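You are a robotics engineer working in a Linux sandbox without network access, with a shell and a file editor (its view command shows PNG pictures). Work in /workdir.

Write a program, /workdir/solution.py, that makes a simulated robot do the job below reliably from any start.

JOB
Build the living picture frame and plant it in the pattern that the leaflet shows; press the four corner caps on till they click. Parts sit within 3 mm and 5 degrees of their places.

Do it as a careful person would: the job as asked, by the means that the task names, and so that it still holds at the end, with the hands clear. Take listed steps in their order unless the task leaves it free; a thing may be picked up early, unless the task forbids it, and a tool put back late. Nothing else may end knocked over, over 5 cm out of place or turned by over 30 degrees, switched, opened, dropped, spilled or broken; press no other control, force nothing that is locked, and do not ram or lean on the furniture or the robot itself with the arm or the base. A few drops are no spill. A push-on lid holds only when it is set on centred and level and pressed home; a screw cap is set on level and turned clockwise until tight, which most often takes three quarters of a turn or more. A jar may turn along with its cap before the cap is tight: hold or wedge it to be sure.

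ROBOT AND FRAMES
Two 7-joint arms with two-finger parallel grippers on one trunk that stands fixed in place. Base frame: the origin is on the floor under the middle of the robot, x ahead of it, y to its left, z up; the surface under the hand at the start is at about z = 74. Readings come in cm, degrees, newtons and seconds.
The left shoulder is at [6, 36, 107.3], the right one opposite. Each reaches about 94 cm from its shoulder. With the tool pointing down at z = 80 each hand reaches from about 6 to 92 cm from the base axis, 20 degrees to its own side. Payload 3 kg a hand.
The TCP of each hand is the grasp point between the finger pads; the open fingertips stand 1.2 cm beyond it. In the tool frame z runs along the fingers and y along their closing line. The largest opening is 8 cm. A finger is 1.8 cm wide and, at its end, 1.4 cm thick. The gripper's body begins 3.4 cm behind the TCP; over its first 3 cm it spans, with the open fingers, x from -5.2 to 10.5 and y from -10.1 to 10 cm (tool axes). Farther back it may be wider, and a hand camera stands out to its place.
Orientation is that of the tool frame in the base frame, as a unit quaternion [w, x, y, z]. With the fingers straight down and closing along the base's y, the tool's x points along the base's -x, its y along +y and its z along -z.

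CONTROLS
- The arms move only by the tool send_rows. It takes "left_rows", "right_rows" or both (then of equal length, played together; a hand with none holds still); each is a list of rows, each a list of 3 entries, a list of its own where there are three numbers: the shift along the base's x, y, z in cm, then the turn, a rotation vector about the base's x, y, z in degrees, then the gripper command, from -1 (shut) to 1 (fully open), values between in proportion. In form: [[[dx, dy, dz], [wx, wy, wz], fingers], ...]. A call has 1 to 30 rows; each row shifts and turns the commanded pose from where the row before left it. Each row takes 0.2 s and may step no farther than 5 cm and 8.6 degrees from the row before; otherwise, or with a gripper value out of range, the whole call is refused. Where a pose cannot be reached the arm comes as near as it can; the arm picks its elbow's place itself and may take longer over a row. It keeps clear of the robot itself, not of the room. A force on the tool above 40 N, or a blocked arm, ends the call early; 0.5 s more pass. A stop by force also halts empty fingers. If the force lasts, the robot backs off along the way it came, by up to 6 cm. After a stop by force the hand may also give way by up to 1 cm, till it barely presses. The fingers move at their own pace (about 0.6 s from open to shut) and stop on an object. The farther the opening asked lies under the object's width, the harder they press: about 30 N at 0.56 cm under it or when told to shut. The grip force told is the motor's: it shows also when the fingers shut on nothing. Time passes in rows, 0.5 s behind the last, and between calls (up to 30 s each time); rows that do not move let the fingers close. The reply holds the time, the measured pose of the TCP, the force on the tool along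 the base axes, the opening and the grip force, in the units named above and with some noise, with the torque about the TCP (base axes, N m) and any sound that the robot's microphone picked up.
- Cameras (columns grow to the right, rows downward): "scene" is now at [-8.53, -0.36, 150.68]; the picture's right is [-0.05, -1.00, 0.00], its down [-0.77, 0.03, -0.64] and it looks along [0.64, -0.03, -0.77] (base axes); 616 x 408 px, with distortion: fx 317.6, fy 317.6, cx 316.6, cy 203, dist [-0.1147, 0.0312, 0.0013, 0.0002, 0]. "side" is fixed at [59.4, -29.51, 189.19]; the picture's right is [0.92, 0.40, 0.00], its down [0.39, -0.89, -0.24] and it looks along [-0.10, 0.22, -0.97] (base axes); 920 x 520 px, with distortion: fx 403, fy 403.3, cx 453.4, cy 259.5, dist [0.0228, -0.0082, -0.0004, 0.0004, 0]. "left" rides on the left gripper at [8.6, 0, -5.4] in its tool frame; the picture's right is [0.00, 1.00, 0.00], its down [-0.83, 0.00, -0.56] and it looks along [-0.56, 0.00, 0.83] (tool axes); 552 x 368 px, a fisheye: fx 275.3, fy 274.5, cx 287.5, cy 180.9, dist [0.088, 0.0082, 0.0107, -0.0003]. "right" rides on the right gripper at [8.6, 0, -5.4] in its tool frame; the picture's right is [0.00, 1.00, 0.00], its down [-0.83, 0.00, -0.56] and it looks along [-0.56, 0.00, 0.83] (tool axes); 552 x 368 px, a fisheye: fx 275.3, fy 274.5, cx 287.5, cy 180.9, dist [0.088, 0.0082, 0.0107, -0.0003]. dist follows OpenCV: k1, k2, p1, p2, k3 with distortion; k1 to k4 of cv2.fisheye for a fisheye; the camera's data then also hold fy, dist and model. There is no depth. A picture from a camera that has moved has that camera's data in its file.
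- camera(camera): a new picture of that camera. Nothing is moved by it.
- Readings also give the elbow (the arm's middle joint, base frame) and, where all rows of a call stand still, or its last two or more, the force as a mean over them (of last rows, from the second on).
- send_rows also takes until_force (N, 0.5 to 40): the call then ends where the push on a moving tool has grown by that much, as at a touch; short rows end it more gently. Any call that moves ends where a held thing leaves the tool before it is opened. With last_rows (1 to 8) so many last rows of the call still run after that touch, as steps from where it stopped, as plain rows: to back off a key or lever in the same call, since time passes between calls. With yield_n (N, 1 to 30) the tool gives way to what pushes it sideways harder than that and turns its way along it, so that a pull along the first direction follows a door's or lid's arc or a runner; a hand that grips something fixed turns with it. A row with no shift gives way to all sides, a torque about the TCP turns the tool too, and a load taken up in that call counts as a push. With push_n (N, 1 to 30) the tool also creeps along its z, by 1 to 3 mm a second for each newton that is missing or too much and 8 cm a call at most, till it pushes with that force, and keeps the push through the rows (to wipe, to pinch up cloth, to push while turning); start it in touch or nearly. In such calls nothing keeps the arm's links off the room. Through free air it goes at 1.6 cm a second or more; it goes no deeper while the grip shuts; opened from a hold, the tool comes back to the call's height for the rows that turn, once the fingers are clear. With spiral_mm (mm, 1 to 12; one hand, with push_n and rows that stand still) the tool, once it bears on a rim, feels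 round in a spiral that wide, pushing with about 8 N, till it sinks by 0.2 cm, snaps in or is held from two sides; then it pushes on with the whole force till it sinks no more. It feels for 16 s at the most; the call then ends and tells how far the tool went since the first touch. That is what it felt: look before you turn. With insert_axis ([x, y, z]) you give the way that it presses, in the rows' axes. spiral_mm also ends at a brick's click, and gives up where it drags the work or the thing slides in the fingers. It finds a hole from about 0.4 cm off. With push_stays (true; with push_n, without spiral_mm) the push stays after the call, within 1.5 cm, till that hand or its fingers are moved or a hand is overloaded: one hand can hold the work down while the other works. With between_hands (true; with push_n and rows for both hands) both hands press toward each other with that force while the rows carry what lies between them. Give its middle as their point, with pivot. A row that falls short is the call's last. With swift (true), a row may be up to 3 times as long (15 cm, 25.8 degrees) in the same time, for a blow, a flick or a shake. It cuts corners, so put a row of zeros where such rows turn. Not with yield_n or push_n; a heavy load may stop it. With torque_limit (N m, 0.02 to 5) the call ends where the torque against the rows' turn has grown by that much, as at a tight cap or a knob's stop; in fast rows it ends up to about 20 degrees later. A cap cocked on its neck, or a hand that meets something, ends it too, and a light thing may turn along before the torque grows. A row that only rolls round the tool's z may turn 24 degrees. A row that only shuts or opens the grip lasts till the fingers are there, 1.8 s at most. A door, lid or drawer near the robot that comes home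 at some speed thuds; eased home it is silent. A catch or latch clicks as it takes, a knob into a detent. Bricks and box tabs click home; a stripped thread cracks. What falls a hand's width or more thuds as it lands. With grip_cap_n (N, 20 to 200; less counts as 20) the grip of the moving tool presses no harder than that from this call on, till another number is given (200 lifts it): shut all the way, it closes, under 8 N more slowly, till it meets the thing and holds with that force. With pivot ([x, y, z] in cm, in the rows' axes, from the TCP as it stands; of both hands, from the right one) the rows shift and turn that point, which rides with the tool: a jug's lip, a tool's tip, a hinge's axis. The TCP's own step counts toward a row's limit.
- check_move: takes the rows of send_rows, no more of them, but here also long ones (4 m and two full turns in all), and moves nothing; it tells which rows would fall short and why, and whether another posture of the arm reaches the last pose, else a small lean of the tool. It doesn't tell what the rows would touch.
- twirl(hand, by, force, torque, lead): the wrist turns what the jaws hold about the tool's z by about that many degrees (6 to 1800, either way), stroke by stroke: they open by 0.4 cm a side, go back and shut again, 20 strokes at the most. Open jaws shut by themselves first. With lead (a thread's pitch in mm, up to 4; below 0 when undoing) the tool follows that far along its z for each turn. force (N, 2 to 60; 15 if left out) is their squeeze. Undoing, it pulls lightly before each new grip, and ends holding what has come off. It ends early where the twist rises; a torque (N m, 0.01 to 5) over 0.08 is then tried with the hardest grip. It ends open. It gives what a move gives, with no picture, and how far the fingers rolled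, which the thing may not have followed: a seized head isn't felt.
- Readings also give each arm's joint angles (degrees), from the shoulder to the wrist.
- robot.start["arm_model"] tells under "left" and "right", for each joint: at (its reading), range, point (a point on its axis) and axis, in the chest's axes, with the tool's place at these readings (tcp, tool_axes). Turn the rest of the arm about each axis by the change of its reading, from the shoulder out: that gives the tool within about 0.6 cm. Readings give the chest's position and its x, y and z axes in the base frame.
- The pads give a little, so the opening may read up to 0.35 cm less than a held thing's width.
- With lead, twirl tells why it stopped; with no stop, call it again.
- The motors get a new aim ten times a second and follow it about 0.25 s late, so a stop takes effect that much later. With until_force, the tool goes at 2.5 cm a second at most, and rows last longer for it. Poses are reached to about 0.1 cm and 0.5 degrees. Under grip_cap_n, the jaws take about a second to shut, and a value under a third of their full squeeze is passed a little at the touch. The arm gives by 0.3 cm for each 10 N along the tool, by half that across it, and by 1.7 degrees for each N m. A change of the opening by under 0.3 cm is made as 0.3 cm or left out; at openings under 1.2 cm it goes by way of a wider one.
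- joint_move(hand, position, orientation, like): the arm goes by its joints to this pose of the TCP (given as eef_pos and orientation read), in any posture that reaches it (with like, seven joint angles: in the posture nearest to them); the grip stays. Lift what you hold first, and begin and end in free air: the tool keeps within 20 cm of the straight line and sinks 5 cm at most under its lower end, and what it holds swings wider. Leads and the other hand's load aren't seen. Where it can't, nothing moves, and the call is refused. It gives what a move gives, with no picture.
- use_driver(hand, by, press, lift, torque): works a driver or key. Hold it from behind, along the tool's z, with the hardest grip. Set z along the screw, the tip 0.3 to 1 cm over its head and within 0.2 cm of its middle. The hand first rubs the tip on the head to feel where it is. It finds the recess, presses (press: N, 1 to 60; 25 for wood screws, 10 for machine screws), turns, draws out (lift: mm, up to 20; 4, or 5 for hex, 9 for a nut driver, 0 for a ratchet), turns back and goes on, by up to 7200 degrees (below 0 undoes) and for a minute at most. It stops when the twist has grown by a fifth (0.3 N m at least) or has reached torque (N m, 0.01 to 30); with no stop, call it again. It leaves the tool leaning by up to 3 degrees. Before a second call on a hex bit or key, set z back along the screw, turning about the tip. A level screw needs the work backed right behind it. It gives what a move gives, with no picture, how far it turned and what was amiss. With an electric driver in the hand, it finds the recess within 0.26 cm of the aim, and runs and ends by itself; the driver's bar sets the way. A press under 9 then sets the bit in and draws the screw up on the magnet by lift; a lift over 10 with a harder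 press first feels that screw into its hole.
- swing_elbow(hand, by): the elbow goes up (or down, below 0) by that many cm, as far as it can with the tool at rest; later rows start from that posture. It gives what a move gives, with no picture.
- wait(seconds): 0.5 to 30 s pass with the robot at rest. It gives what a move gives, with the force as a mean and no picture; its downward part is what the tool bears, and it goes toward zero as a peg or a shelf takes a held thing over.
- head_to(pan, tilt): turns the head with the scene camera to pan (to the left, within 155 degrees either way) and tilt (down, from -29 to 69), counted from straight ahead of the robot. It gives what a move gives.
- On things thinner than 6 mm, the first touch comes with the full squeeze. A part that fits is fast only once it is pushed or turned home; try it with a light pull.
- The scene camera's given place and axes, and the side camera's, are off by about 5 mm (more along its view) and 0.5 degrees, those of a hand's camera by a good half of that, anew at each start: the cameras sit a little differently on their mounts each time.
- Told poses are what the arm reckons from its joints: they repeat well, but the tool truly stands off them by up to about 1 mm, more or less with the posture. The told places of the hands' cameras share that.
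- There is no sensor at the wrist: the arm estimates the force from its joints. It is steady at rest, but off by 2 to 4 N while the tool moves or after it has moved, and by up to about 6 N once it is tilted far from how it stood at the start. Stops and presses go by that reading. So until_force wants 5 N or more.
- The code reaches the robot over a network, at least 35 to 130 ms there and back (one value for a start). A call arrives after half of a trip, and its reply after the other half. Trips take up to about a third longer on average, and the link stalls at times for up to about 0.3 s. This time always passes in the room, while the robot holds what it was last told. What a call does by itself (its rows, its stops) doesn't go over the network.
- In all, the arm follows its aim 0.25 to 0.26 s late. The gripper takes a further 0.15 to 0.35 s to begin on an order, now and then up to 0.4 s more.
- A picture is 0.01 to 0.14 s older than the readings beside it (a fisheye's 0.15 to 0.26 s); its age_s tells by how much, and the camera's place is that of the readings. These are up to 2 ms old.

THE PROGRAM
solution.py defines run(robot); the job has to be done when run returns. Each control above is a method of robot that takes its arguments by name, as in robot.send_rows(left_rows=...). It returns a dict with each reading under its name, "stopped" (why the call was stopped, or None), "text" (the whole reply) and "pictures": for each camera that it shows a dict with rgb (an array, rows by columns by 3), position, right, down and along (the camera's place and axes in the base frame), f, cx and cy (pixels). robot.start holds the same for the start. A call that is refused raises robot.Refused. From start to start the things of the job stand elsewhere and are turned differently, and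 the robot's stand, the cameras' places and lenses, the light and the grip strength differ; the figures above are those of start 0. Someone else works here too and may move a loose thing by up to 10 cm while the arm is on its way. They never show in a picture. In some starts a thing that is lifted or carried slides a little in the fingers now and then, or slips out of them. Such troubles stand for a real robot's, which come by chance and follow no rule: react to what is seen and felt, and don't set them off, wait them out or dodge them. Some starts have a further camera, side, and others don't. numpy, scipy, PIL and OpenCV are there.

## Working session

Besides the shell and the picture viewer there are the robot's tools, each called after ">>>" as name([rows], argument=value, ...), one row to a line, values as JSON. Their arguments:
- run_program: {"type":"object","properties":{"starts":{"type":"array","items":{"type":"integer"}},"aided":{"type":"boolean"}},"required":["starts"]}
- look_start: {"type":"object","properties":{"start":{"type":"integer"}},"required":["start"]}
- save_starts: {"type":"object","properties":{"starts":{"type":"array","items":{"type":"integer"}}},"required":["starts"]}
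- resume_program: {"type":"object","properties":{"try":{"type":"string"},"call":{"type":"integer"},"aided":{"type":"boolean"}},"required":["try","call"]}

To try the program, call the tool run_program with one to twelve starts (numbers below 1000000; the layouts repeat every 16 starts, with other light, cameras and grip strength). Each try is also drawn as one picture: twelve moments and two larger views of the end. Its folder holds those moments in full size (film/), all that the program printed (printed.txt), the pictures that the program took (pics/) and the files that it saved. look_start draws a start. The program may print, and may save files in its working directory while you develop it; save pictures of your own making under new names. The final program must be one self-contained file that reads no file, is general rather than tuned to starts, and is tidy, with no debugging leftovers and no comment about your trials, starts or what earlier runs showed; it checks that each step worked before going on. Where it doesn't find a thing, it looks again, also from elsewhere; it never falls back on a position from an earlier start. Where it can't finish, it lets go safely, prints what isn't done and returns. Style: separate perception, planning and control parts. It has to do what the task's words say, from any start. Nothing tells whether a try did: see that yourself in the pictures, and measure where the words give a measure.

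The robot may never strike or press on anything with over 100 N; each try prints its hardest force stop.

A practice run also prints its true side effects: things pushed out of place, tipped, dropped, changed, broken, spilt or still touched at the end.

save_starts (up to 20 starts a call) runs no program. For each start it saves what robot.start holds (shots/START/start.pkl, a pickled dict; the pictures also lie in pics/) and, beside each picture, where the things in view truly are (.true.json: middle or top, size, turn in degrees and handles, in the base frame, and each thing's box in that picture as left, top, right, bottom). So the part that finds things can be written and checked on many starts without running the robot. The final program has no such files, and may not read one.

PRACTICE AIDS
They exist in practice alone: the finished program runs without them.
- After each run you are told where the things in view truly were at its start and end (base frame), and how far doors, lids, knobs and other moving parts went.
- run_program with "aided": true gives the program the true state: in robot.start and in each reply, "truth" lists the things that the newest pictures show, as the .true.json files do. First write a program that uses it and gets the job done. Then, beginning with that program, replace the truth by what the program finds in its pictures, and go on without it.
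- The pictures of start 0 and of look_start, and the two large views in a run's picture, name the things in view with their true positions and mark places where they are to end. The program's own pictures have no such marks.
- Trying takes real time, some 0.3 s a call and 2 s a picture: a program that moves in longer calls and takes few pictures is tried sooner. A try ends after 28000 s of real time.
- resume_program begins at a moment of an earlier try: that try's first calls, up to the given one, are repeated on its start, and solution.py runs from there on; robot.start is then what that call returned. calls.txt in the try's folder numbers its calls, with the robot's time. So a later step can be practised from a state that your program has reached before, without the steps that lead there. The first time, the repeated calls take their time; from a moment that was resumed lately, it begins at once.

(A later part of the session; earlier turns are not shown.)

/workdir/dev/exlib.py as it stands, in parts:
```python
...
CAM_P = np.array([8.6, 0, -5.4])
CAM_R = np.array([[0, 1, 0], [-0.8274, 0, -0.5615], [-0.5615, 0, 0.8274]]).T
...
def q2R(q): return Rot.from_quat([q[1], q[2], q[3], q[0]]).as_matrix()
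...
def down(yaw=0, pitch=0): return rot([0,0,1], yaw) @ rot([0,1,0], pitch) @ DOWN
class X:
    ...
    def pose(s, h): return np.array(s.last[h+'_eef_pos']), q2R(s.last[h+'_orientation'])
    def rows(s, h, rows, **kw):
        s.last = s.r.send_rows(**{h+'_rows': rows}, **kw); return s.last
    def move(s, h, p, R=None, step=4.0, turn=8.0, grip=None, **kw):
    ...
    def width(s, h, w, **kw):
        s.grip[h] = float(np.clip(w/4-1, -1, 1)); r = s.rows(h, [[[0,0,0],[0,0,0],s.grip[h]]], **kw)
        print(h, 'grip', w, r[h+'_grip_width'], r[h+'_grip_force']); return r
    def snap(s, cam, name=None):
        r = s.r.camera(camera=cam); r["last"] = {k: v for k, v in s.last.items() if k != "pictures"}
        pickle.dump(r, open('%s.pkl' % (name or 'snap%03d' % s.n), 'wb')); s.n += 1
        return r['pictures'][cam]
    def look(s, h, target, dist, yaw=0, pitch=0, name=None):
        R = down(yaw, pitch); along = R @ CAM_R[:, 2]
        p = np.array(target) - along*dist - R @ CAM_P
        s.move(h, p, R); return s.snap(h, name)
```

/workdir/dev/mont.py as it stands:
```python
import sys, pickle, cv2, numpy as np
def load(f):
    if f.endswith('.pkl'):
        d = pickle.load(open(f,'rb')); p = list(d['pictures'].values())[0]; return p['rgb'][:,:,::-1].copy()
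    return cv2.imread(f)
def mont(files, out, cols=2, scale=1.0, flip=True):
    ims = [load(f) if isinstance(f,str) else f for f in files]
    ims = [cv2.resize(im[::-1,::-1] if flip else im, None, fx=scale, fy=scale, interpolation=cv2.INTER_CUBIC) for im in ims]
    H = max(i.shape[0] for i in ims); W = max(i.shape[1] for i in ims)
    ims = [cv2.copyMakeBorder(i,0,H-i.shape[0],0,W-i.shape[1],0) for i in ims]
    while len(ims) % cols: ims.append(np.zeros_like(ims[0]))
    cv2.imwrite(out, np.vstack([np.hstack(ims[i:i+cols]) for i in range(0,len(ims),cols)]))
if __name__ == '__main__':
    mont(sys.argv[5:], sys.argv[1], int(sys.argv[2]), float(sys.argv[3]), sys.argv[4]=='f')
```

```bash
cd /workdir; cat > dev/meas.py <<'EOF'
import sys; sys.path.insert(0,'/workdir/dev')
from exlib import *
import cv2, glob
from scipy.optimize import least_squares
from scipy.ndimage import map_coordinates
np.set_printoptions(precision=3, suppress=True, linewidth=170)
def orth(M):
    u,s,vt = np.linalg.svd(M); return u@vt
class V:
    def __init__(s, f, mode='cam'):
        d = pickle.load(open(f,'rb')); s.h, p = list(d['pictures'].items())[0]; s.p = p; s.rgb = p['rgb']; s.last = d['last']
        s.R0 = orth(np.array([p['right'],p['down'],p['along']]).T); s.t0 = np.array(p['position'])
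        if mode == 'tool':
            Rt = q2R(s.last[s.h+'_orientation']); s.t0 = np.array(s.last[s.h+'_eef_pos']) + Rt@CAM_P
        s.set(np.zeros(6)); s.img = cv2.GaussianBlur(s.rgb.astype(np.float32),(0,0),0.6)
    def set(s, m, e=np.zeros(6)):
        s.R = Rot.from_rotvec(np.radians(e[3:])).as_matrix() @ s.R0 @ Rot.from_rotvec(np.radians(m[3:])).as_matrix(); s.t = s.t0 + s.R0@m[:3] + e[:3]
    def proj(s, P):
        c = (np.asarray(P,float)-s.t)@s.R; p = s.p; r = np.hypot(c[...,0],c[...,1])+1e-12; th = np.arctan2(r,c[...,2]); k = p['dist']
        d = th*(1+k[0]*th**2+k[1]*th**4+k[2]*th**6+k[3]*th**8)/r
        return np.stack([p['f']*d*c[...,0]+p['cx'], p['fy']*d*c[...,1]+p['cy']],-1)
    def ray(s, uv):
        p = s.p; uv = np.asarray(uv,float); x = (uv[...,0]-p['cx'])/p['f']; y = (uv[...,1]-p['cy'])/p['fy']; d = np.hypot(x,y)+1e-12; th = d.copy(); k = p['dist']
        for _ in range(20): th = d/(1+k[0]*th**2+k[1]*th**4+k[2]*th**6+k[3]*th**8)
        return np.stack([np.sin(th)*x/d, np.sin(th)*y/d, np.cos(th)],-1)@s.R.T
    def ortho(s, o, a, b, na, nb, res):
        i,j = np.meshgrid(np.arange(na)*res, np.arange(nb)*res)
        uv = s.proj(np.array(o)+i[...,None]*np.array(a)+j[...,None]*np.array(b)).astype(np.float32)
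        return cv2.remap(s.rgb, uv[...,0], uv[...,1], cv2.INTER_CUBIC)
def sift_ba(views):
    sift = cv2.SIFT_create(contrastThreshold=0.02); K=[]
    for v in views:
        g = cv2.resize(cv2.cvtColor(v.rgb,cv2.COLOR_RGB2GRAY),None,fx=2,fy=2,interpolation=cv2.INTER_CUBIC)
        k,d = cv2.SIFT_create(contrastThreshold=0.02, enable_precise_upscale=True).detectAndCompute(g,None); K.append(((np.array([q.pt for q in k])+0.5)/2-0.5,d))
    M=[]
    for i in range(len(views)):
        for j in range(i):
            a,b = views[i],views[j]
            if np.linalg.norm(a.t-b.t)<3: continue
            m = [q[0] for q in cv2.BFMatcher().knnMatch(K[i][1],K[j][1],k=2) if q[0].distance<0.75*q[1].distance]
            if not m: continue
            ua = K[i][0][[q.queryIdx for q in m]]; ub = K[j][0][[q.trainIdx for q in m]]
            e = epi(a,b,ua,ub); ok = (abs(e)<8)&(np.linalg.norm(ua-ub,axis=1)>3)
            if ok.sum()>5: M.append((i,j,ua[ok],ub[ok]))
    return M
def epi(a,b,ua,ub):
    ra,rb = a.ray(ua),b.ray(ub); t = b.t-a.t; t/=np.linalg.norm(t)
    na,nb = np.cross(t,ra),np.cross(t,rb)
    return 275*np.sum(na*rb,1)/np.sqrt((na**2).sum(1)+(nb**2).sum(1))
if __name__=='__main__':
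  files = ['runs/004_start0/snap%03d.pkl'%i for i in range(0,16)]+['runs/005_start0/snap%03d.pkl'%i for i in list(range(0,14))+list(range(23,33))]
  M=None
  for mode in ['cam','tool']:
    views = [V(f,mode) for f in files]
    if M is None: M = sift_ba(views); print(len(M), sum(len(m[2]) for m in M))
    def res(x):
        for v in views: v.set(x[:6] if v.h=='left' else x[6:12])
        return np.concatenate([epi(views[i],views[j],ua,ub) for i,j,ua,ub in M])
    r = least_squares(res,np.zeros(12),loss='cauchy',f_scale=0.5); print(mode, r.x, np.median(abs(r.fun)), r.cost)
    def res2(x):
        E = x[12:].reshape(-1,6)
        for v,e in zip(views,E): v.set(x[:6] if v.h=='left' else x[6:12], e)
        return np.concatenate([epi(views[i],views[j],ua,ub) for i,j,ua,ub in M]+[(E/[.1,.1,.1,.1,.1,.1]).ravel()*0.3])
    r2 = least_squares(res2,np.r_[r.x,np.zeros(6*len(views))],loss='cauchy',f_scale=0.5,max_nfev=12); E=r2.x[12:].reshape(-1,6); print(' free', r2.x[:12], np.median(abs(r2.fun)), r2.cost, E.std(0))
    pickle.dump((files,r2.x),open(f'dev/ba_{mode}.pkl','wb'))
EOF
time python3 dev/meas.py
```

```text
Still running in the background as job /tmp/bash_jobs.1000/b27b0a3cce6b (pid 1192).
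```

```bash
cat /tmp/bash_jobs.1000/b27b0a3cce6b/stdout; top -bn1 | head -12
```

```text
top - 05:20:47 up 20 min,  0 users,  load average: 1.00, 0.89, 0.50
Tasks: 82 total, 2 running, 80 sleep, 0 d-sleep, 0 stopped, 0 zombie
%Cpu(s): 48.8 us,  2.3 sy,  0.0 ni, 46.5 id,  0.0 wa,  0.0 hi,  0.0 si,  2.3 st 
MiB Mem :   3984.7 total,   3115.5 free,    937.8 used,    110.7 buff/cache     
MiB Swap:      0.0 total,      0.0 free,      0.0 used.   3046.9 avail Mem 

  PID USER      PR  NI    VIRT    RES    SHR S  %CPU  %MEM     TIME+ COMMAND
 1195 agent     20   0 1269356 707204  58240 R  99.2  17.3  10:12.71 python3.13
    1 root      10 -10   65152  12900   9960 S   0.0   0.3   0:04.26 process_a+
    2 root      20   0       0      0      0 S   0.0   0.0   0:00.00 kthreadd
    3 root      20   0       0      0      0 S   0.0   0.0   0:00.00 pool_work+
    4 root       0 -20       0      0      0 I   0.0   0.0   0:00.00 kworker/R+
```

```bash
cd /workdir; kill -- -$(cat /tmp/bash_jobs.1000/b27b0a3cce6b/pid); python3 - <<'EOF'
import re
s=open('dev/meas.py').read()
s=s[:s.index("if __name__")]
s+='''
def solve(views, M, free):
    I = np.concatenate([[m[0]]*len(m[2]) for m in M]); J = np.concatenate([[m[1]]*len(m[2]) for m in M])
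    for v in views: v.set(np.zeros(6))
    ca = np.concatenate([views[m[0]].ray(m[2])@views[m[0]].R for m in M]); cb = np.concatenate([views[m[1]].ray(m[3])@views[m[1]].R for m in M])
    n = len(views); left = np.array([v.h=='left' for v in views]); R0 = np.array([v.R0 for v in views]); t0 = np.array([v.t0 for v in views])
    def poses(x):
        m = np.where(left[:,None], x[:6], x[6:12]); E = x[12:].reshape(-1,6)
        return Rot.from_rotvec(np.radians(E[:,3:])).as_matrix()@R0@Rot.from_rotvec(np.radians(m[:,3:])).as_matrix(), t0+np.einsum('nij,nj->ni',R0,m[:,:3])+E[:,:3]
    def f(Ra,ta,Rb,tb):
        ra = np.einsum('nij,nj->ni',Ra[I],ca); rb = np.einsum('nij,nj->ni',Rb[J],cb); t = tb[J]-ta[I]; t/=np.linalg.norm(t,axis=1)[:,None]
        na,nb = np.cross(t,ra),np.cross(t,rb); return 275*np.sum(na*rb,1)/np.sqrt((na**2).sum(1)+(nb**2).sum(1))
    x = np.zeros(12+6*n); k = np.arange(len(I))
    import scipy.sparse as sp
    for it in range(14):
        R,t = poses(x); r = f(R,t,R,t); rows=[];cols=[];vals=[]
        for q in range(12):
            y = x.copy(); y[q]+=1e-4; R2,t2 = poses(y); rows.append(k); cols.append(k*0+q); vals.append((f(R2,t2,R2,t2)-r)/1e-4)
        for q in range(6):
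            y = x.copy(); y[12+q::6]+=1e-4; R2,t2 = poses(y)
            rows+= [k,k]; cols+=[12+6*I+q, 12+6*J+q]; vals+=[(f(R2,t2,R,t)-r)/1e-4,(f(R,t,R2,t2)-r)/1e-4]
        A = sp.csr_matrix((np.concatenate(vals),(np.concatenate(rows),np.concatenate(cols))),shape=(len(I),len(x)))
        w = 1/(1+(r/max(0.4,3*0.6**it))**2)/0.4**2; P = np.r_[np.ones(12)/0.5**2, np.tile(1/np.array(free)**2,n)]
        x -= np.linalg.solve((A.T@sp.diags(w)@A).toarray()+np.diag(P), A.T@(w*r)+P*x)
    return x, r
if __name__=='__main__':
  files = ['runs/004_start0/snap%03d.pkl'%i for i in range(0,16)]+['runs/005_start0/snap%03d.pkl'%i for i in list(range(0,14))+list(range(23,33))]
  M=None
  for mode in ['cam','tool']:
    views = [V(f,mode) for f in files]
    if M is None: M = sift_ba(views); print(len(M), sum(len(m[2]) for m in M))
    x,r = solve(views,M,[1e-4]*6); print(mode, x[:12], np.median(abs(r)))
    x,r = solve(views,M,[.05]*3+[.1]*3); E=x[12:].reshape(-1,6); print(' free', x[:12], np.median(abs(r)), E.std(0))
    pickle.dump((files,x),open(f'dev/ba_{mode}.pkl','wb'))
    if mode=='cam':
        for v,e,f in zip(views,E,files): print(f[5:8],f[-7:-4],v.h[0], e, v.t0-V(f,'tool').t0)
'''
open('dev/meas.py','w').write(s)
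EOF
time timeout 500 python3 dev/meas.py
```

```text
545 41841
cam [-0.302  0.032  0.758  0.109  0.095 -0.03  -0.122  0.083  0.822 -0.163 -0.114 -0.241] 0.5923940638862698
 free [-0.297  0.039  0.647  0.039  0.175 -0.012 -0.106  0.007  0.736 -0.275 -0.139 -0.139] 0.13497577517594048 [0.044 0.043 0.059 0.128 0.151 0.098]
004 000 r [ 0.016  0.009 -0.059  0.004 -0.062  0.025] [-0.029  0.151  0.025]
004 001 r [-0.009 -0.043  0.049 -0.022 -0.068 -0.034] [-0.036  0.148  0.012]
004 002 r [ 0.036 -0.048 -0.048 -0.053 -0.409 -0.068] [-0.086  0.129  0.062]
004 003 r [-0.033 -0.086  0.021  0.081 -0.266 -0.018] [-0.036  0.109  0.022]
004 004 r [-0.051  0.059 -0.087 -0.109  0.14   0.   ] [-0.052  0.156 -0.016]
004 005 r [ 0.04  -0.022 -0.018  0.02   0.077  0.075] [-0.041  0.111  0.04 ]
004 006 r [-0.027 -0.012 -0.04   0.123  0.052  0.001] [0.002 0.109 0.052]
004 007 r [ 0.046  0.028 -0.028  0.028  0.017  0.033] [-0.042  0.103  0.046]
004 008 r [ 0.003  0.06   0.076 -0.005  0.375 -0.065] [-0.008  0.108  0.004]
004 009 r [-0.04   0.049  0.025  0.227  0.082  0.021] [-0.038  0.096 -0.008]
004 010 r [-0.035 -0.005 -0.041 -0.075 -0.023 -0.057] [-0.036  0.141  0.075]
004 011 r [-0.103 -0.053  0.049  0.035 -0.027  0.106] [-0.     0.154  0.049]
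004 012 r [ 0.002 -0.018  0.013 -0.038  0.257  0.003] [-0.028  0.161  0.048]
004 013 l [-0.062 -0.011 -0.111  0.154 -0.196  0.142] [ 0.01   0.088 -0.03 ]
004 014 l [ 0.032 -0.009 -0.124  0.089 -0.006  0.034] [ 0.003  0.049 -0.004]
004 015 l [-0.031  0.048 -0.027  0.096 -0.12  -0.007] [0.031 0.06  0.011]
005 000 r [-0.085  0.001 -0.095 -0.302  0.054  0.106] [-0.002  0.091  0.026]
005 001 r [-0.036  0.018  0.032  0.103 -0.123  0.148] [-0.054  0.106  0.01 ]
005 002 r [0.058 0.004 0.023 0.06  0.098 0.216] [-0.063  0.097  0.014]
005 003 r [-0.006 -0.053 -0.051 -0.157 -0.063  0.101] [0.022 0.092 0.058]
005 004 r [ 0.068 -0.043  0.072  0.008  0.08   0.167] [-0.043  0.13   0.015]
005 005 r [ 0.045 -0.056  0.015  0.067  0.134 -0.067] [-0.026  0.156  0.064]
005 006 r [0.078 0.043 0.062 0.063 0.083 0.016] [-0.042  0.092 -0.008]
005 007 r [-0.013  0.017 -0.011 -0.057 -0.165 -0.158] [0.058 0.079 0.027]
005 008 r [ 0.036 -0.001 -0.001  0.011 -0.011  0.055] [-0.044  0.129  0.033]
005 009 r [ 0.027  0.044  0.001  0.407 -0.275 -0.169] [ 0.005  0.087 -0.017]
005 010 r [ 0.01   0.026 -0.014  0.091  0.124 -0.074] [-0.012  0.118  0.036]
005 011 r [ 0.032 -0.051  0.009  0.111 -0.073 -0.009] [-0.04   0.182  0.072]
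005 012 r [-0.006 -0.016  0.04   0.045  0.079 -0.121] [-0.025  0.164 -0.001]
005 013 r [0.014 0.006 0.005 0.024 0.017 0.005] [-0.003  0.121 -0.012]
005 023 l [-0.013  0.065  0.069  0.097 -0.018  0.043] [-0.005  0.058 -0.032]
005 024 l [ 0.039  0.063 -0.023  0.046  0.046  0.141] [ 0.027  0.049 -0.011]
005 025 l [-0.076 -0.035  0.038 -0.005 -0.31   0.003] [-0.023  0.067 -0.032]
005 026 l [ 0.009 -0.032 -0.091 -0.111  0.122  0.206] [0.007 0.017 0.047]
005 027 l [-0.042 -0.091  0.057  0.055  0.091 -0.084] [ 0.015  0.084 -0.022]
005 028 l [-0.039 -0.012  0.049  0.017  0.215 -0.115] [0.016 0.115 0.024]
005 029 l [-0.003  0.007 -0.048 -0.013 -0.039 -0.137] [0.034 0.058 0.042]
005 030 l [ 0.1    0.018  0.185 -0.38   0.098 -0.165] [-0.071 -0.047 -0.055]
005 031 l [ 0.008  0.109 -0.004 -0.124 -0.03   0.044] [-0.02   0.014 -0.001]
005 032 l [ 0.009  0.023  0.03  -0.062  0.029  0.052] [0.029 0.119 0.009]
tool [-0.268  0.017  0.741  0.064  0.04   0.032 -0.104  0.058  0.801 -0.202 -0.109 -0.244] 0.55567464696705
 free [-0.314  0.033  0.638  0.04   0.179 -0.021 -0.089  0.008  0.69  -0.273 -0.141 -0.147] 0.13477264635815245 [0.04  0.045 0.053 0.131 0.15  0.101]
real	0m36.806s
user	0m56.476s
sys	0m0.867s
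```

```bash
cd /workdir && cat > dev/ex3.py <<'EOF'
def run(robot):
    x = X(robot); np.set_printoptions(precision=2, suppress=True, linewidth=200)
    x.move('left', [50, 40, 105], down())
    def show(tag, p, R):
        p1, R1 = x.pose('right'); print(tag, (p1-p)*10, np.degrees(Rot.from_matrix(R1@R.T).as_rotvec()), x.last['right_ft_force'], x.last['time'])
    for p, R in [([55,-4.5,95], down(0,10)), ([58,-12,90], down(60,0))]:
        x.move('right', p, R); show('moved', p, R)
        for k in range(3):
            x.snap('right'); x.last = robot.wait(seconds=0.5); show(' wait', p, R)
        x.rows('right', [[[0,0,0],[0,0,0],1]]); show(' zero', p, R)
        for k in range(3):
            x.move('right', p, R); show(' again', p, R)
        for k in range(4):
            x.rows('right', [[[0.03,0,0],[0,0,0.1],1]]); show(' step', p, R)
    for yaw, pitch, d in [(0,15,26),(45,15,26),(90,15,26),(90,0,20),(-45,15,26),(-90,15,26),(-90,0,20),(0,34,24),(0,-10,24),(0,0,30),(20,-20,22),(-20,-20,22)]:
        R = down(yaw, pitch); x.move('right', np.array([55, -4.5, 76]) - R @ CAM_R[:, 2]*d - R @ CAM_P, R)
        x.last = robot.wait(seconds=1.5); x.snap('right')
EOF
cat dev/exlib.py dev/ex3.py > solution.py
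```

```text
(no output)
```

>>> run_program(starts=[0], aided=true)

```text
start 0: the program ran to its end; ended at 74 s after 67 calls; force stops 0; side effects: none; picture: runs/006_start0/film.png
truly, at the start (base frame, cm): long frame side middle [55.0, -24.0, 76.9], turned 0.0 degrees; short frame side middle [75.6, -44.7, 76.9], turned 178.0 degrees; long frame side middle [55.0, -29.5, 76.9], turned 0.0 degrees; short frame side middle [61.5, -40.2, 76.9], turned 0.0 degrees; long divider middle [41.5, -4.5, 76.8], turned -90.0 degrees; short divider middle [44.5, -36.0, 76.6], turned 0.0 degrees; short divider middle [44.5, -40.5, 76.6], turned 0.0 degrees; short divider middle [44.5, -45.0, 76.6], turned 0.0 degrees; purple echeveria plug middle [56.4, 15.6, 77.8], turned 93.0 degrees; blue echeveria plug middle [41.2, 38.5, 77.8], turned 105.0 degrees; golden sedum plug middle [65.8, 14.0, 77.9], turned 136.0 degrees; houseleek plug middle [46.5, 17.4, 77.8], turned -90.0 degrees; houseleek plug middle [48.9, 36.6, 77.8], turned 134.0 degrees; golden sedum plug middle [46.5, 26.2, 77.9], turned -90.0 degrees; blue echeveria plug middle [67.9, 25.2, 77.8], turned -173.0 degrees; purple echeveria plug middle [70.2, 35.8, 77.8], turned 38.0 degrees
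truly, at the end (base frame, cm): long frame side middle [55.0, -24.0, 76.9], turned 0.0 degrees; short frame side middle [75.6, -44.7, 76.9], turned 178.0 degrees; long frame side middle [55.0, -29.5, 76.9], turned 0.0 degrees; short frame side middle [61.5, -40.2, 76.9], turned 0.0 degrees; long divider middle [41.5, -4.5, 76.8], turned -90.0 degrees; short divider middle [44.5, -36.0, 76.6], turned 0.0 degrees; short divider middle [44.5, -40.5, 76.6], turned 0.0 degrees; short divider middle [44.5, -45.0, 76.6], turned 0.0 degrees; purple echeveria plug middle [56.4, 15.6, 77.8], turned 93.0 degrees; blue echeveria plug middle [41.2, 38.5, 77.8], turned 105.0 degrees; golden sedum plug middle [65.8, 14.0, 77.9], turned 136.0 degrees; houseleek plug middle [46.5, 17.4, 77.8], turned -90.0 degrees; houseleek plug middle [48.9, 36.6, 77.8], turned 134.0 degrees; golden sedum plug middle [46.5, 26.2, 77.9], turned -90.0 degrees; blue echeveria plug middle [67.9, 25.2, 77.8], turned -173.0 degrees; purple echeveria plug middle [70.2, 35.8, 77.8], turned 38.0 degrees
moved [-0.1 -0.5  0.6] [-0.24  0.1  -0.09] [-0.6, -1.0, 0.1] 3.9
 wait [-0.2 -0.6  0.7] [-0.24  0.1  -0.09] [-0.6, -1.0, 0.2] 5.0
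 wait [-0.2 -0.6  0.7] [-0.24  0.1  -0.09] [-0.6, -1.0, 0.2] 6.2
 wait [-0.2 -0.6  0.7] [-0.24  0.1  -0.09] [-0.6, -1.0, 0.2] 7.3
 zero [-0.2 -0.6  0.7] [-0.24  0.1  -0.09] [-0.6, -1.0, 0.2] 8.8
 again [-0.4  0.2 -0.4] [ 0.33 -0.02 -0.14] [-0.9, -0.9, 0.3] 9.5
 again [ 0.2 -0.1 -0.1] [-0.09 -0.02  0.24] [0.0, -0.6, -0.1] 10.3
 again [ 0.3  0.  -0.1] [ 0.02 -0.02  0.23] [0.0, -0.6, -0.3] 11.1
 step [ 0.3  0.  -0.1] [ 0.02 -0.02  0.23] [-0.1, -0.5, -0.3] 11.8
 step [ 0.3  0.  -0.1] [ 0.02 -0.02  0.23] [-0.1, -0.6, -0.3] 12.6
 step [ 1.5  0.  -0.2] [ 0.02 -0.02  0.23] [-0.2, -0.4, 0.4] 13.5
 step [ 1.4  0.  -0.2] [ 0.02 -0.02  0.23] [-0.1, -0.4, 0.4] 14.3
moved [-0.4  0.1  0.3] [-0.1  -0.06  0.67] [-1.3, -1.0, 1.4] 16.4
 wait [-0.3  0.   0.3] [-0.1  -0.06  0.26] [-1.3, -0.8, 1.2] 17.6
 wait [-0.3  0.   0.3] [-0.1  -0.06  0.26] [-1.3, -0.8, 1.2] 18.7
 wait [-0.3  0.   0.3] [-0.1  -0.06  0.26] [-1.3, -0.8, 1.2] 19.8
 zero [-0.3  0.   0.3] [-0.1  -0.06  0.26] [-1.3, -0.8, 1.2] 20.6
 again [ 0.6 -0.1  0.2] [ 0.    0.   -0.25] [-1.2, -0.8, 0.4] 21.4
 again [ 0.2  0.1 -0.4] [-0.1  -0.06  0.26] [-1.5, -0.2, 0.2] 22.2
 again [ 0.2  0.1 -0.4] [ 0.    0.   -0.25] [-1.9, -0.1, 0.2] 22.9
 step [ 0.2  0.1 -0.4] [-0.1  -0.06 -0.25] [-1.8, -0.1, 0.2] 23.7
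 step [ 0.2  0.1 -0.4] [-0.1  -0.06 -0.25] [-1.8, -0.1, 0.2] 24.4
 step [1.  0.3 0.7] [ 0.31 -0.08  0.26] [-1.3, -0.7, 0.3] 25.2
 step [1.  0.3 0.6] [ 0.31 -0.08  0.1 ] [-1.3, -0.7, 0.3] 26.0
```

```bash
cd /workdir; cat > dev/chk2.py <<'EOF'
from meas import *
files = ['runs/006_start0/snap%03d.pkl'%i for i in [2,5]+list(range(6,18))]
M=None
for mode in ['cam','tool']:
    views = [V(f,mode) for f in files]
    if M is None: M = sift_ba(views); print(len(M), sum(len(m[2]) for m in M))
    x,r = solve(views,M,[1e-4]*6); print(mode, x[6:12], np.median(abs(r)))
    x,r = solve(views,M,[.05]*3+[.1]*3); E=x[12:].reshape(-1,6); print(' free', x[6:12], np.median(abs(r)), E.std(0))
    if mode=='cam':
        pickle.dump((files,x),open(f'dev/ba2.pkl','wb'))
        for v,e,f in zip(views,E,files): print(f[5:8],f[-7:-4],v.h[0], e, v.t0-V(f,'tool').t0, v.last['right_joint angles'])
for i in range(6):
    v=V('runs/006_start0/snap%03d.pkl'%i); 
    if i%3: print(cv2.phaseCorrelate(g[:200], v.img.mean(2)[:200])[0], v.t0, v.p['right'])
    g=v.img.mean(2)
EOF
time PYTHONPATH=dev python3 dev/chk2.py
```

```text
Traceback (most recent call last):
  File "/workdir/dev/chk2.py", line 1, in <module>
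    from meas import *
  File "/workdir/dev/meas.py", line 3, in <module>
    import cv2, glob
ModuleNotFoundError: No module named 'cv2'

real	0m0.295s
user	0m0.468s
sys	0m0.011s
```

```bash
cd /workdir; echo $PYTHONPATH; time python3 dev/chk2.py
```

```text
88 9725
cam [-0.076 -0.019  0.825 -0.337 -0.192 -0.13 ] 0.18545463962049846
 free [-0.083 -0.008  0.66  -0.343 -0.157 -0.255] 0.12497248226124397 [0.032 0.025 0.023 0.033 0.07  0.029]
006 002 r [-0.011  0.002 -0.01  -0.008 -0.046  0.003] [-0.05   0.119  0.026] [21.7, 18.4, 10.4, 111.2, 2.2, 59.3, 30.6]
006 005 r [ 0.04  -0.031  0.003  0.005  0.062  0.008] [-0.028  0.108  0.031] [10.8, 18.3, 14.2, 122.3, -6.9, 40.2, -30.7]
006 006 r [-0.025 -0.009 -0.02  -0.016 -0.072 -0.005] [-0.029  0.129  0.031] [21.2, 20.3, 11.0, 111.3, 4.8, 61.7, 29.1]
006 007 r [-0.052  0.016 -0.046 -0.023 -0.087 -0.019] [-0.013  0.079  0.045] [20.1, 21.2, 14.3, 109.9, -9.0, 64.6, -5.9]
006 008 r [ 0.03   0.002  0.041 -0.031  0.027  0.013] [-0.046  0.092  0.024] [17.9, 19.8, 17.8, 113.2, -21.2, 59.2, -42.1]
006 009 r [ 0.041  0.02   0.011 -0.081  0.115  0.036] [0.003 0.078 0.032] [10.3, 21.8, 20.0, 123.4, -12.3, 36.4, -51.1]
006 010 r [ 0.003 -0.047 -0.002  0.045  0.008  0.046] [-0.025  0.118  0.022] [23.8, 17.4, 7.5, 117.1, 15.5, 50.3, 65.7]
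006 011 r [-0.014 -0.027 -0.     0.017 -0.003  0.   ] [-0.022  0.136  0.055] [29.0, 14.9, 3.3, 123.7, 21.3, 34.8, 105.3]
006 012 r [ 0.035 -0.008  0.033  0.039  0.149 -0.075] [-0.009  0.128  0.048] [48.3, 25.0, -13.7, 116.9, 9.4, 39.3, 118.4]
006 013 r [-0.02  -0.002 -0.02  -0.033 -0.044 -0.004] [-0.042  0.119  0.047] [21.8, 41.9, 5.7, 79.7, 11.0, 89.1, 24.1]
006 014 r [0.035 0.005 0.022 0.013 0.043 0.031] [-0.069  0.149  0.055] [37.0, 10.0, 0.3, 138.0, -14.4, 25.1, 49.9]
006 015 r [-0.047 -0.01  -0.018  0.015 -0.084  0.033] [-0.038  0.142  0.022] [34.2, 3.5, 3.6, 133.2, -0.2, 42.9, 38.0]
006 016 r [-0.029  0.042  0.02   0.024  0.049 -0.01 ] [-0.032  0.101  0.038] [38.9, 12.0, -8.6, 145.8, -34.9, 3.6, 45.5]
006 017 r [ 0.013  0.046 -0.014 -0.029 -0.028 -0.014] [-0.016  0.141  0.014] [57.9, 16.2, -17.2, 134.6, -33.2, 23.6, 91.6]
tool [-0.084 -0.043  0.717 -0.361 -0.153 -0.207] 0.18417432991089622
 free [-0.08  -0.03   0.617 -0.343 -0.149 -0.267] 0.12494824985710058 [0.032 0.026 0.027 0.033 0.068 0.031]
(0.14127085248088633, 0.04425087060201349) [ 47.41  -4.4  101.92] [ 0.003  1.    -0.003]
(-0.008288042620449687, 0.002204604668634147) [ 47.41  -4.4  101.92] [ 0.003  1.    -0.003]
(0.8569711883714035, -0.30842537978540463) [ 53.67 -19.35  95.47] [-0.868  0.497 -0.   ]
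(0.012525745788707354, -0.0022181300808199467) [ 53.67 -19.35  95.47] [-0.868  0.497 -0.   ]
real	0m8.102s
user	0m10.785s
sys	0m0.407s
```

```bash
cd /workdir; cat > dev/chk3.py <<'EOF'
from meas import *
from mont import mont
files,x = pickle.load(open('dev/ba_tool.pkl','rb'))
views = [V(f,'tool') for f in files]
for v,e in zip(views,x[12:].reshape(-1,6)): v.set(x[:6] if v.h=='left' else x[6:12], e)
A = views[:16]; B = dict(zip(list(range(0,14))+list(range(23,33)), views[16:]))
def grid(v,o,a,b,wa,wb,res=0.0125,gam=0.7):
    im = v.ortho(o,a,b,int(wa/res),int(wb/res),res)[:,:,::-1].copy(); im=(255*(im/255.)**gam).astype(np.uint8)
    for k in range(int(wa*2)+1):
        for l in range(int(wb*2)+1):
            cv2.drawMarker(im,(int(round(k*.5/res)),int(round(l*.5/res))),(255,0,255) if k%2==0 and l%2==0 else (255,255,0),cv2.MARKER_CROSS,7 if k%2==0 and l%2==0 else 3,1)
    cv2.putText(im,str(o),(5,20),0,0.6,(0,255,255),1)
    return im
if __name__=='__main__':
  Y=[0,-1,0];Z=[0,0,-1];Xm=[-1,0,0]
  ims=[grid(B[9],[48.6,-13.7,81.9],Y,Z,6,7.5), grid(B[10],[45.8,-21,76.9],Y,Xm,6,7.5), grid(B[11],[41.1,-1.5,79.7],Y,Z,6,7.5),
     grid(B[12],[47.5,-35.6,79.3],Xm,Z,6,7.5), grid(A[5],[58,9.5,75.9],Y,Xm,6,7.5), grid(B[23],[44.2,20.4,81.9],Y,Z,6,7.5),
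     grid(B[11],[41.1,-10.5,79.7],Y,Z,6,7.5),grid(B[12],[42.5,-35.6,79.3],Xm,Z,6,7.5), grid(B[24],[50.5,20.4,78.1],Y,Xm,6,7.5)]
  mont(ims,'pics/a.png',3,1.0,False)
EOF
python3 dev/chk3.py
```

```text
(no output)
```

View /workdir/pics/a.png

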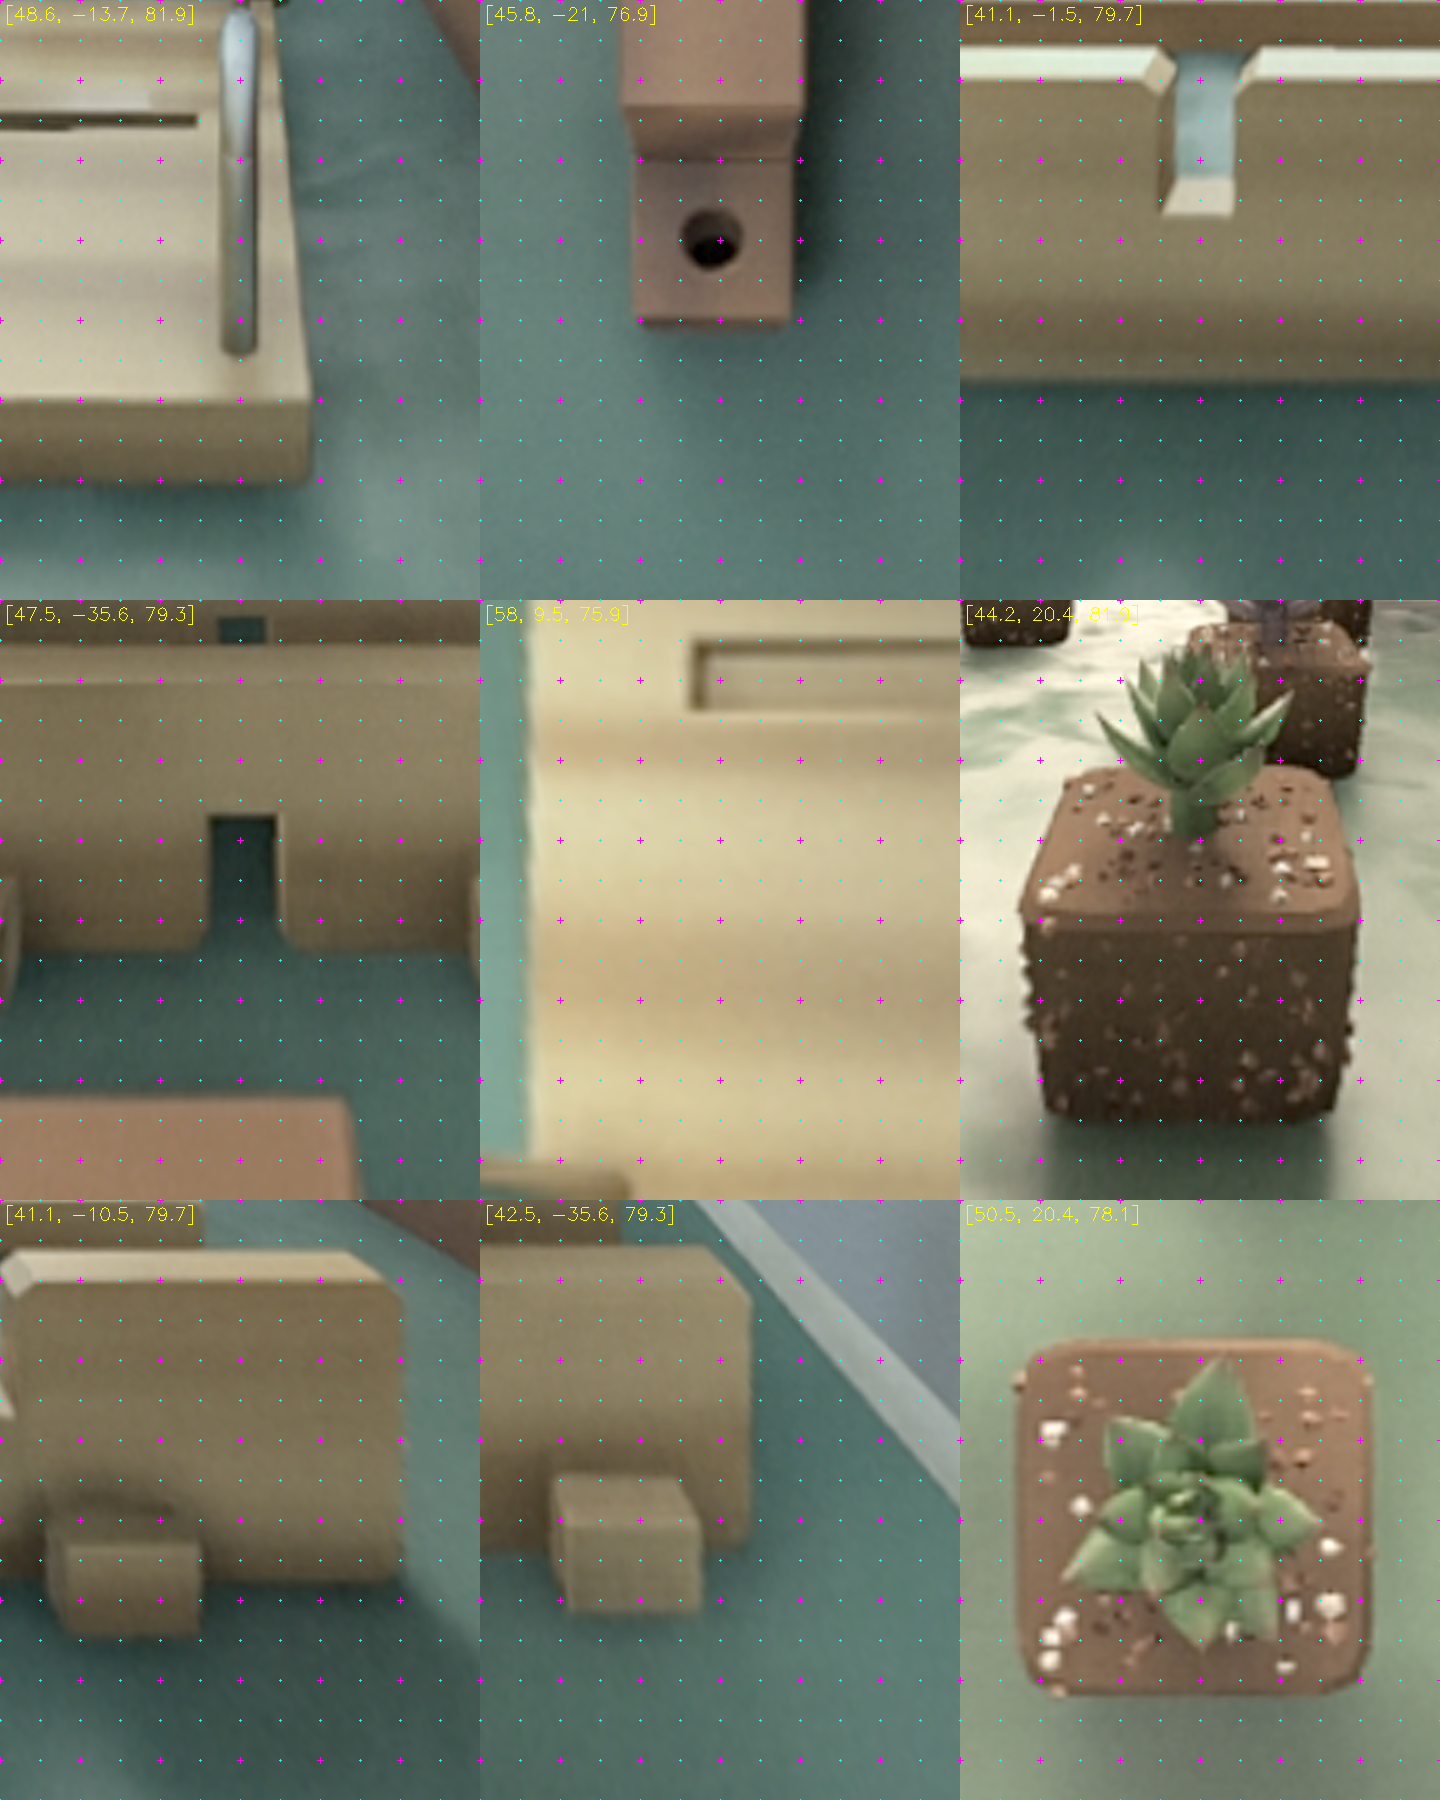

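```bash
cd /workdir; cat > dev/chk4.py <<'EOF'
from chk3 import *
Y=[0,-1,0];Z=[0,0,-1];Xm=[-1,0,0]
def tri(obs):
    Aa=np.zeros((3,3));b=np.zeros(3)
    for v,uv in obs:
        r=v.ray(uv); P=np.eye(3)-np.outer(r,r); Aa+=P; b+=P@v.t
    return np.linalg.solve(Aa,b)
def un(u,v): return [551-((u+.5)/1.5-.5), 367-((v+.5)/1.5-.5)]
print('cap', tri([(B[13],un(236,1360-1104)),(A[12],un(1381-828,1000-552)),(A[11],un(495,740-552))]))
print('leaflet BR', tri([(A[1],un(633,368)),(A[3],un(608,1021-552)),(A[12],un(1020-828,818-552))]))
print('leaflet BL', tri([(A[2],un(967-828,366)),(A[4],un(990-828,1014-552)),(A[15],un(630,783-552)),(A[14],un(1228-828,128))]))
print('pattern TL', tri([(A[1],un(371,208)),(A[3],un(390,908-552))]),'BR',tri([(A[1],un(616,351)),(A[3],un(592,1008-552))]),'BL',tri([(A[1],un(370,354)),(A[3],un(387,1021-552))]),'TR',tri([(A[1],un(634,211)),(A[3],un(613,908-552))]))
v14=V('runs/005_start0/snap014.pkl','tool'); v14.set(x[:6]); v19=V('runs/005_start0/snap019.pkl','tool'); v19.set(x[:6]);v15=V('runs/005_start0/snap015.pkl','tool'); v15.set(x[:6])
r=v14.ray(un(90,289)); print('leaflet TR', v14.t+r*(-19.5-v14.t[1])/r[1])
ims=[grid(B[9],[50.6,-13.7,81.9],Y,Z,6,7.5), grid(B[13],[59,-48.5,78.9],Xm,Z,6,7.5), grid(B[23],[46.5,20.4,81.9],Y,Z,6,7.5),
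  grid(v19,[54,-9.1,105],Xm,Z,12,15,.025), grid(v14,[54,-10,113],Xm,Z,18,22.5,.0375), grid(v15,[62,-10,125],Xm,Z,24,30,.05)]
ims[4]=grid(v14,[56,-10,116],Xm,Z,18,22.5,.0375)
mont(ims,'pics/a.png',3,1.0,False)
EOF
python3 dev/chk4.py
```

```text
cap [ 60.407 -48.514  76.386]
leaflet BR [ 72.306 -25.68   75.   ]
leaflet BL [72.29  16.449 75.328]
pattern TL [ 76.825 -11.901  81.758] BR [ 72.946 -24.415  75.858] BL [ 72.532 -11.776  76.58 ] TR [ 75.934 -23.801  82.585]
leaflet TR [ 81.635 -19.5   101.9  ]
```

View /workdir/pics/a.png

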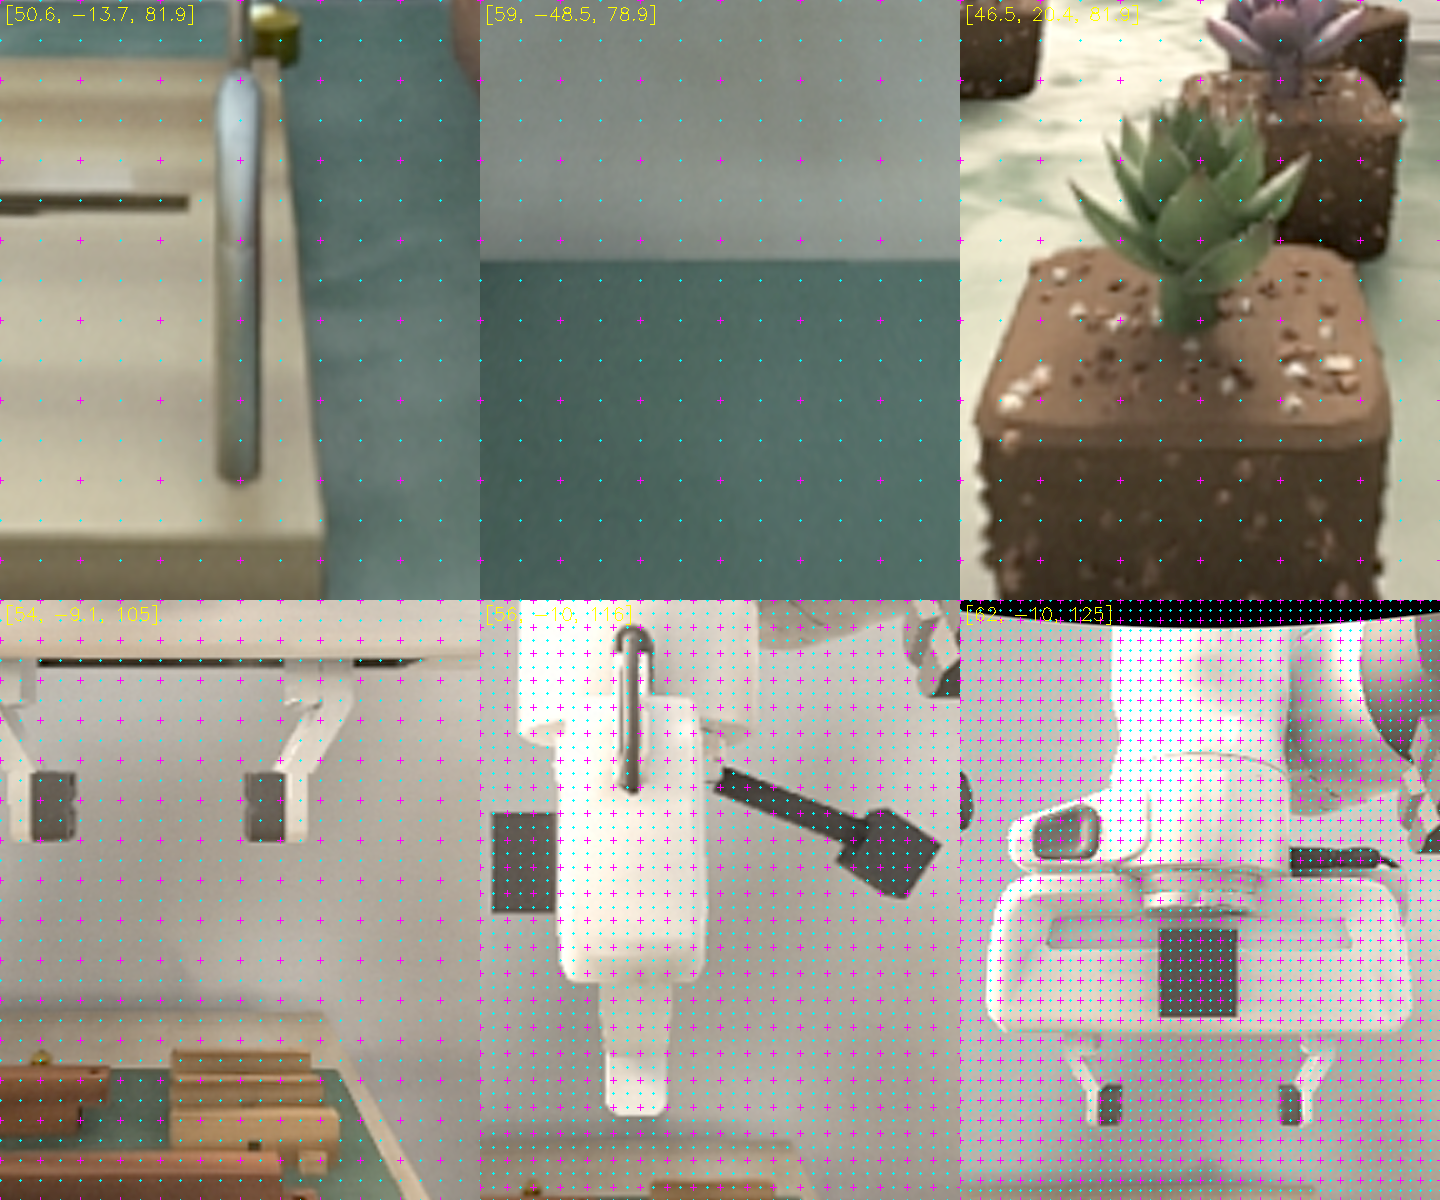

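```bash
cd /workdir && cat > dev/ex4.py <<'EOF'
def run(robot):
    x = X(robot); np.set_printoptions(precision=2, suppress=True, linewidth=200)
    B = np.array([57, -4.5, 76.1])
    def brief(tag, h):
        r = x.last; extra = [l for l in r['text'].split('\n') if not l.startswith(('left_','right_','chest','head','time')) and 'joints allow' not in l]
        print(tag, r[h+'_eef_pos'], 'F', r[h+'_ft_force'], 'w', r[h+'_grip_width'], r[h+'_grip_force'], r['stopped'], extra)
    def fine(h, p, R):
        x.move(h, p, R); x.move(h, p, R)
    def pick(h, p, R, w, **kw):
        x.move(h, [p[0], p[1], 88], R, grip=w/4-1); fine(h, np.add(p,[0,0,2.5]), R); x.move(h, p, R, step=1); x.width(h, 0, **kw); x.snap(h); x.move(h, [p[0], p[1], 88], R, step=2); brief('picked', h)
    def put(h, p, R, drop, w, f=8):
        x.move(h, [p[0], p[1], 88], R); fine(h, np.add(p,[0,0,drop]), R); x.snap(h)
        n = int(np.ceil((drop+0.3)/0.3))
        x.rows(h, [[[0,0,-(drop+.3)/n],[0,0,0],x.grip[h]]]*n, until_force=f); brief('put %.2f' % p[2], h)
        if w:
            x.width(h, w); x.move(h, [p[0], p[1], 88], R, step=2)
    x.move('left', [50, 35, 100], down())
    h = 'right'
    pick(h, [55,-24,77.9], down(), 4); put(h, B+[6.4,0,3], down(90), 5.6, 3.4)
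    pick(h, [55,-29.5,77.9], down(), 4); put(h, B+[-6.4,0,3], down(90), 5.6, 3.4)
    pick(h, [61.5,-40.2,77.9], down(), 4); put(h, B+[0,12.2,3], down(), 3.6, 3.4)
    pick(h, [75.6,-44.7,77.9], down(-2), 4); put(h, B+[0,-12.2,3], down(), 3.6, 3.4)
    pick(h, [60.4,-48.5,76.3], down(), 3.4); put(h, B+[-6.4,-12.2,5.4], down(), 1.6, 0, 8); x.snap(h)
    for k in range(8):
        x.rows(h, [[[0,0,-.1],[0,0,0],x.grip[h]]]); brief(' press', h)
    x.snap(h); x.width(h, 3); x.move(h, B+[-6.4,-12.2,12]); x.snap(h)
    pick(h, [41.5,-4.5,77.6], down(90), 3); put(h, B+[0,0,2.3], down(90), 4.6, 2)
    for y, k in [(-36, 5.8), (-40.5, 0), (-45, -5.8)]:
        pick(h, [44.5-1.8,y,77.4], down(), 2.2); put(h, B+[-1.8,k,2.5], down(), 4.6, 1.8)
    x.look(h, B, 26, 0, 15)
    x.move(h, [50,-35,100], down()); h = 'left'
    for p, yaw, cell, cy in [([46.5,17.4], 0, [2.9,-8.7], -90), ([46.5,26.2], 0, [2.9,-2.9], -90), ([56.4,15.6], 3, [-2.9,-8.7], -90), ([65.8,14.0], -44, [-2.9,-2.9], 0)]:
        pick(h, p+[78.1], down(yaw), 6, grip_cap_n=20); put(h, B+(cell+[4.6]), down(cy), 3.2, 5.0, 6)
    x.look(h, B+[0,-5,3], 20, 0, 20)
    x.look(h, B+[0,-5,3], 20, -90, 0)
EOF
cat dev/exlib.py dev/ex4.py > solution.py
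```

```text
(no output)
```

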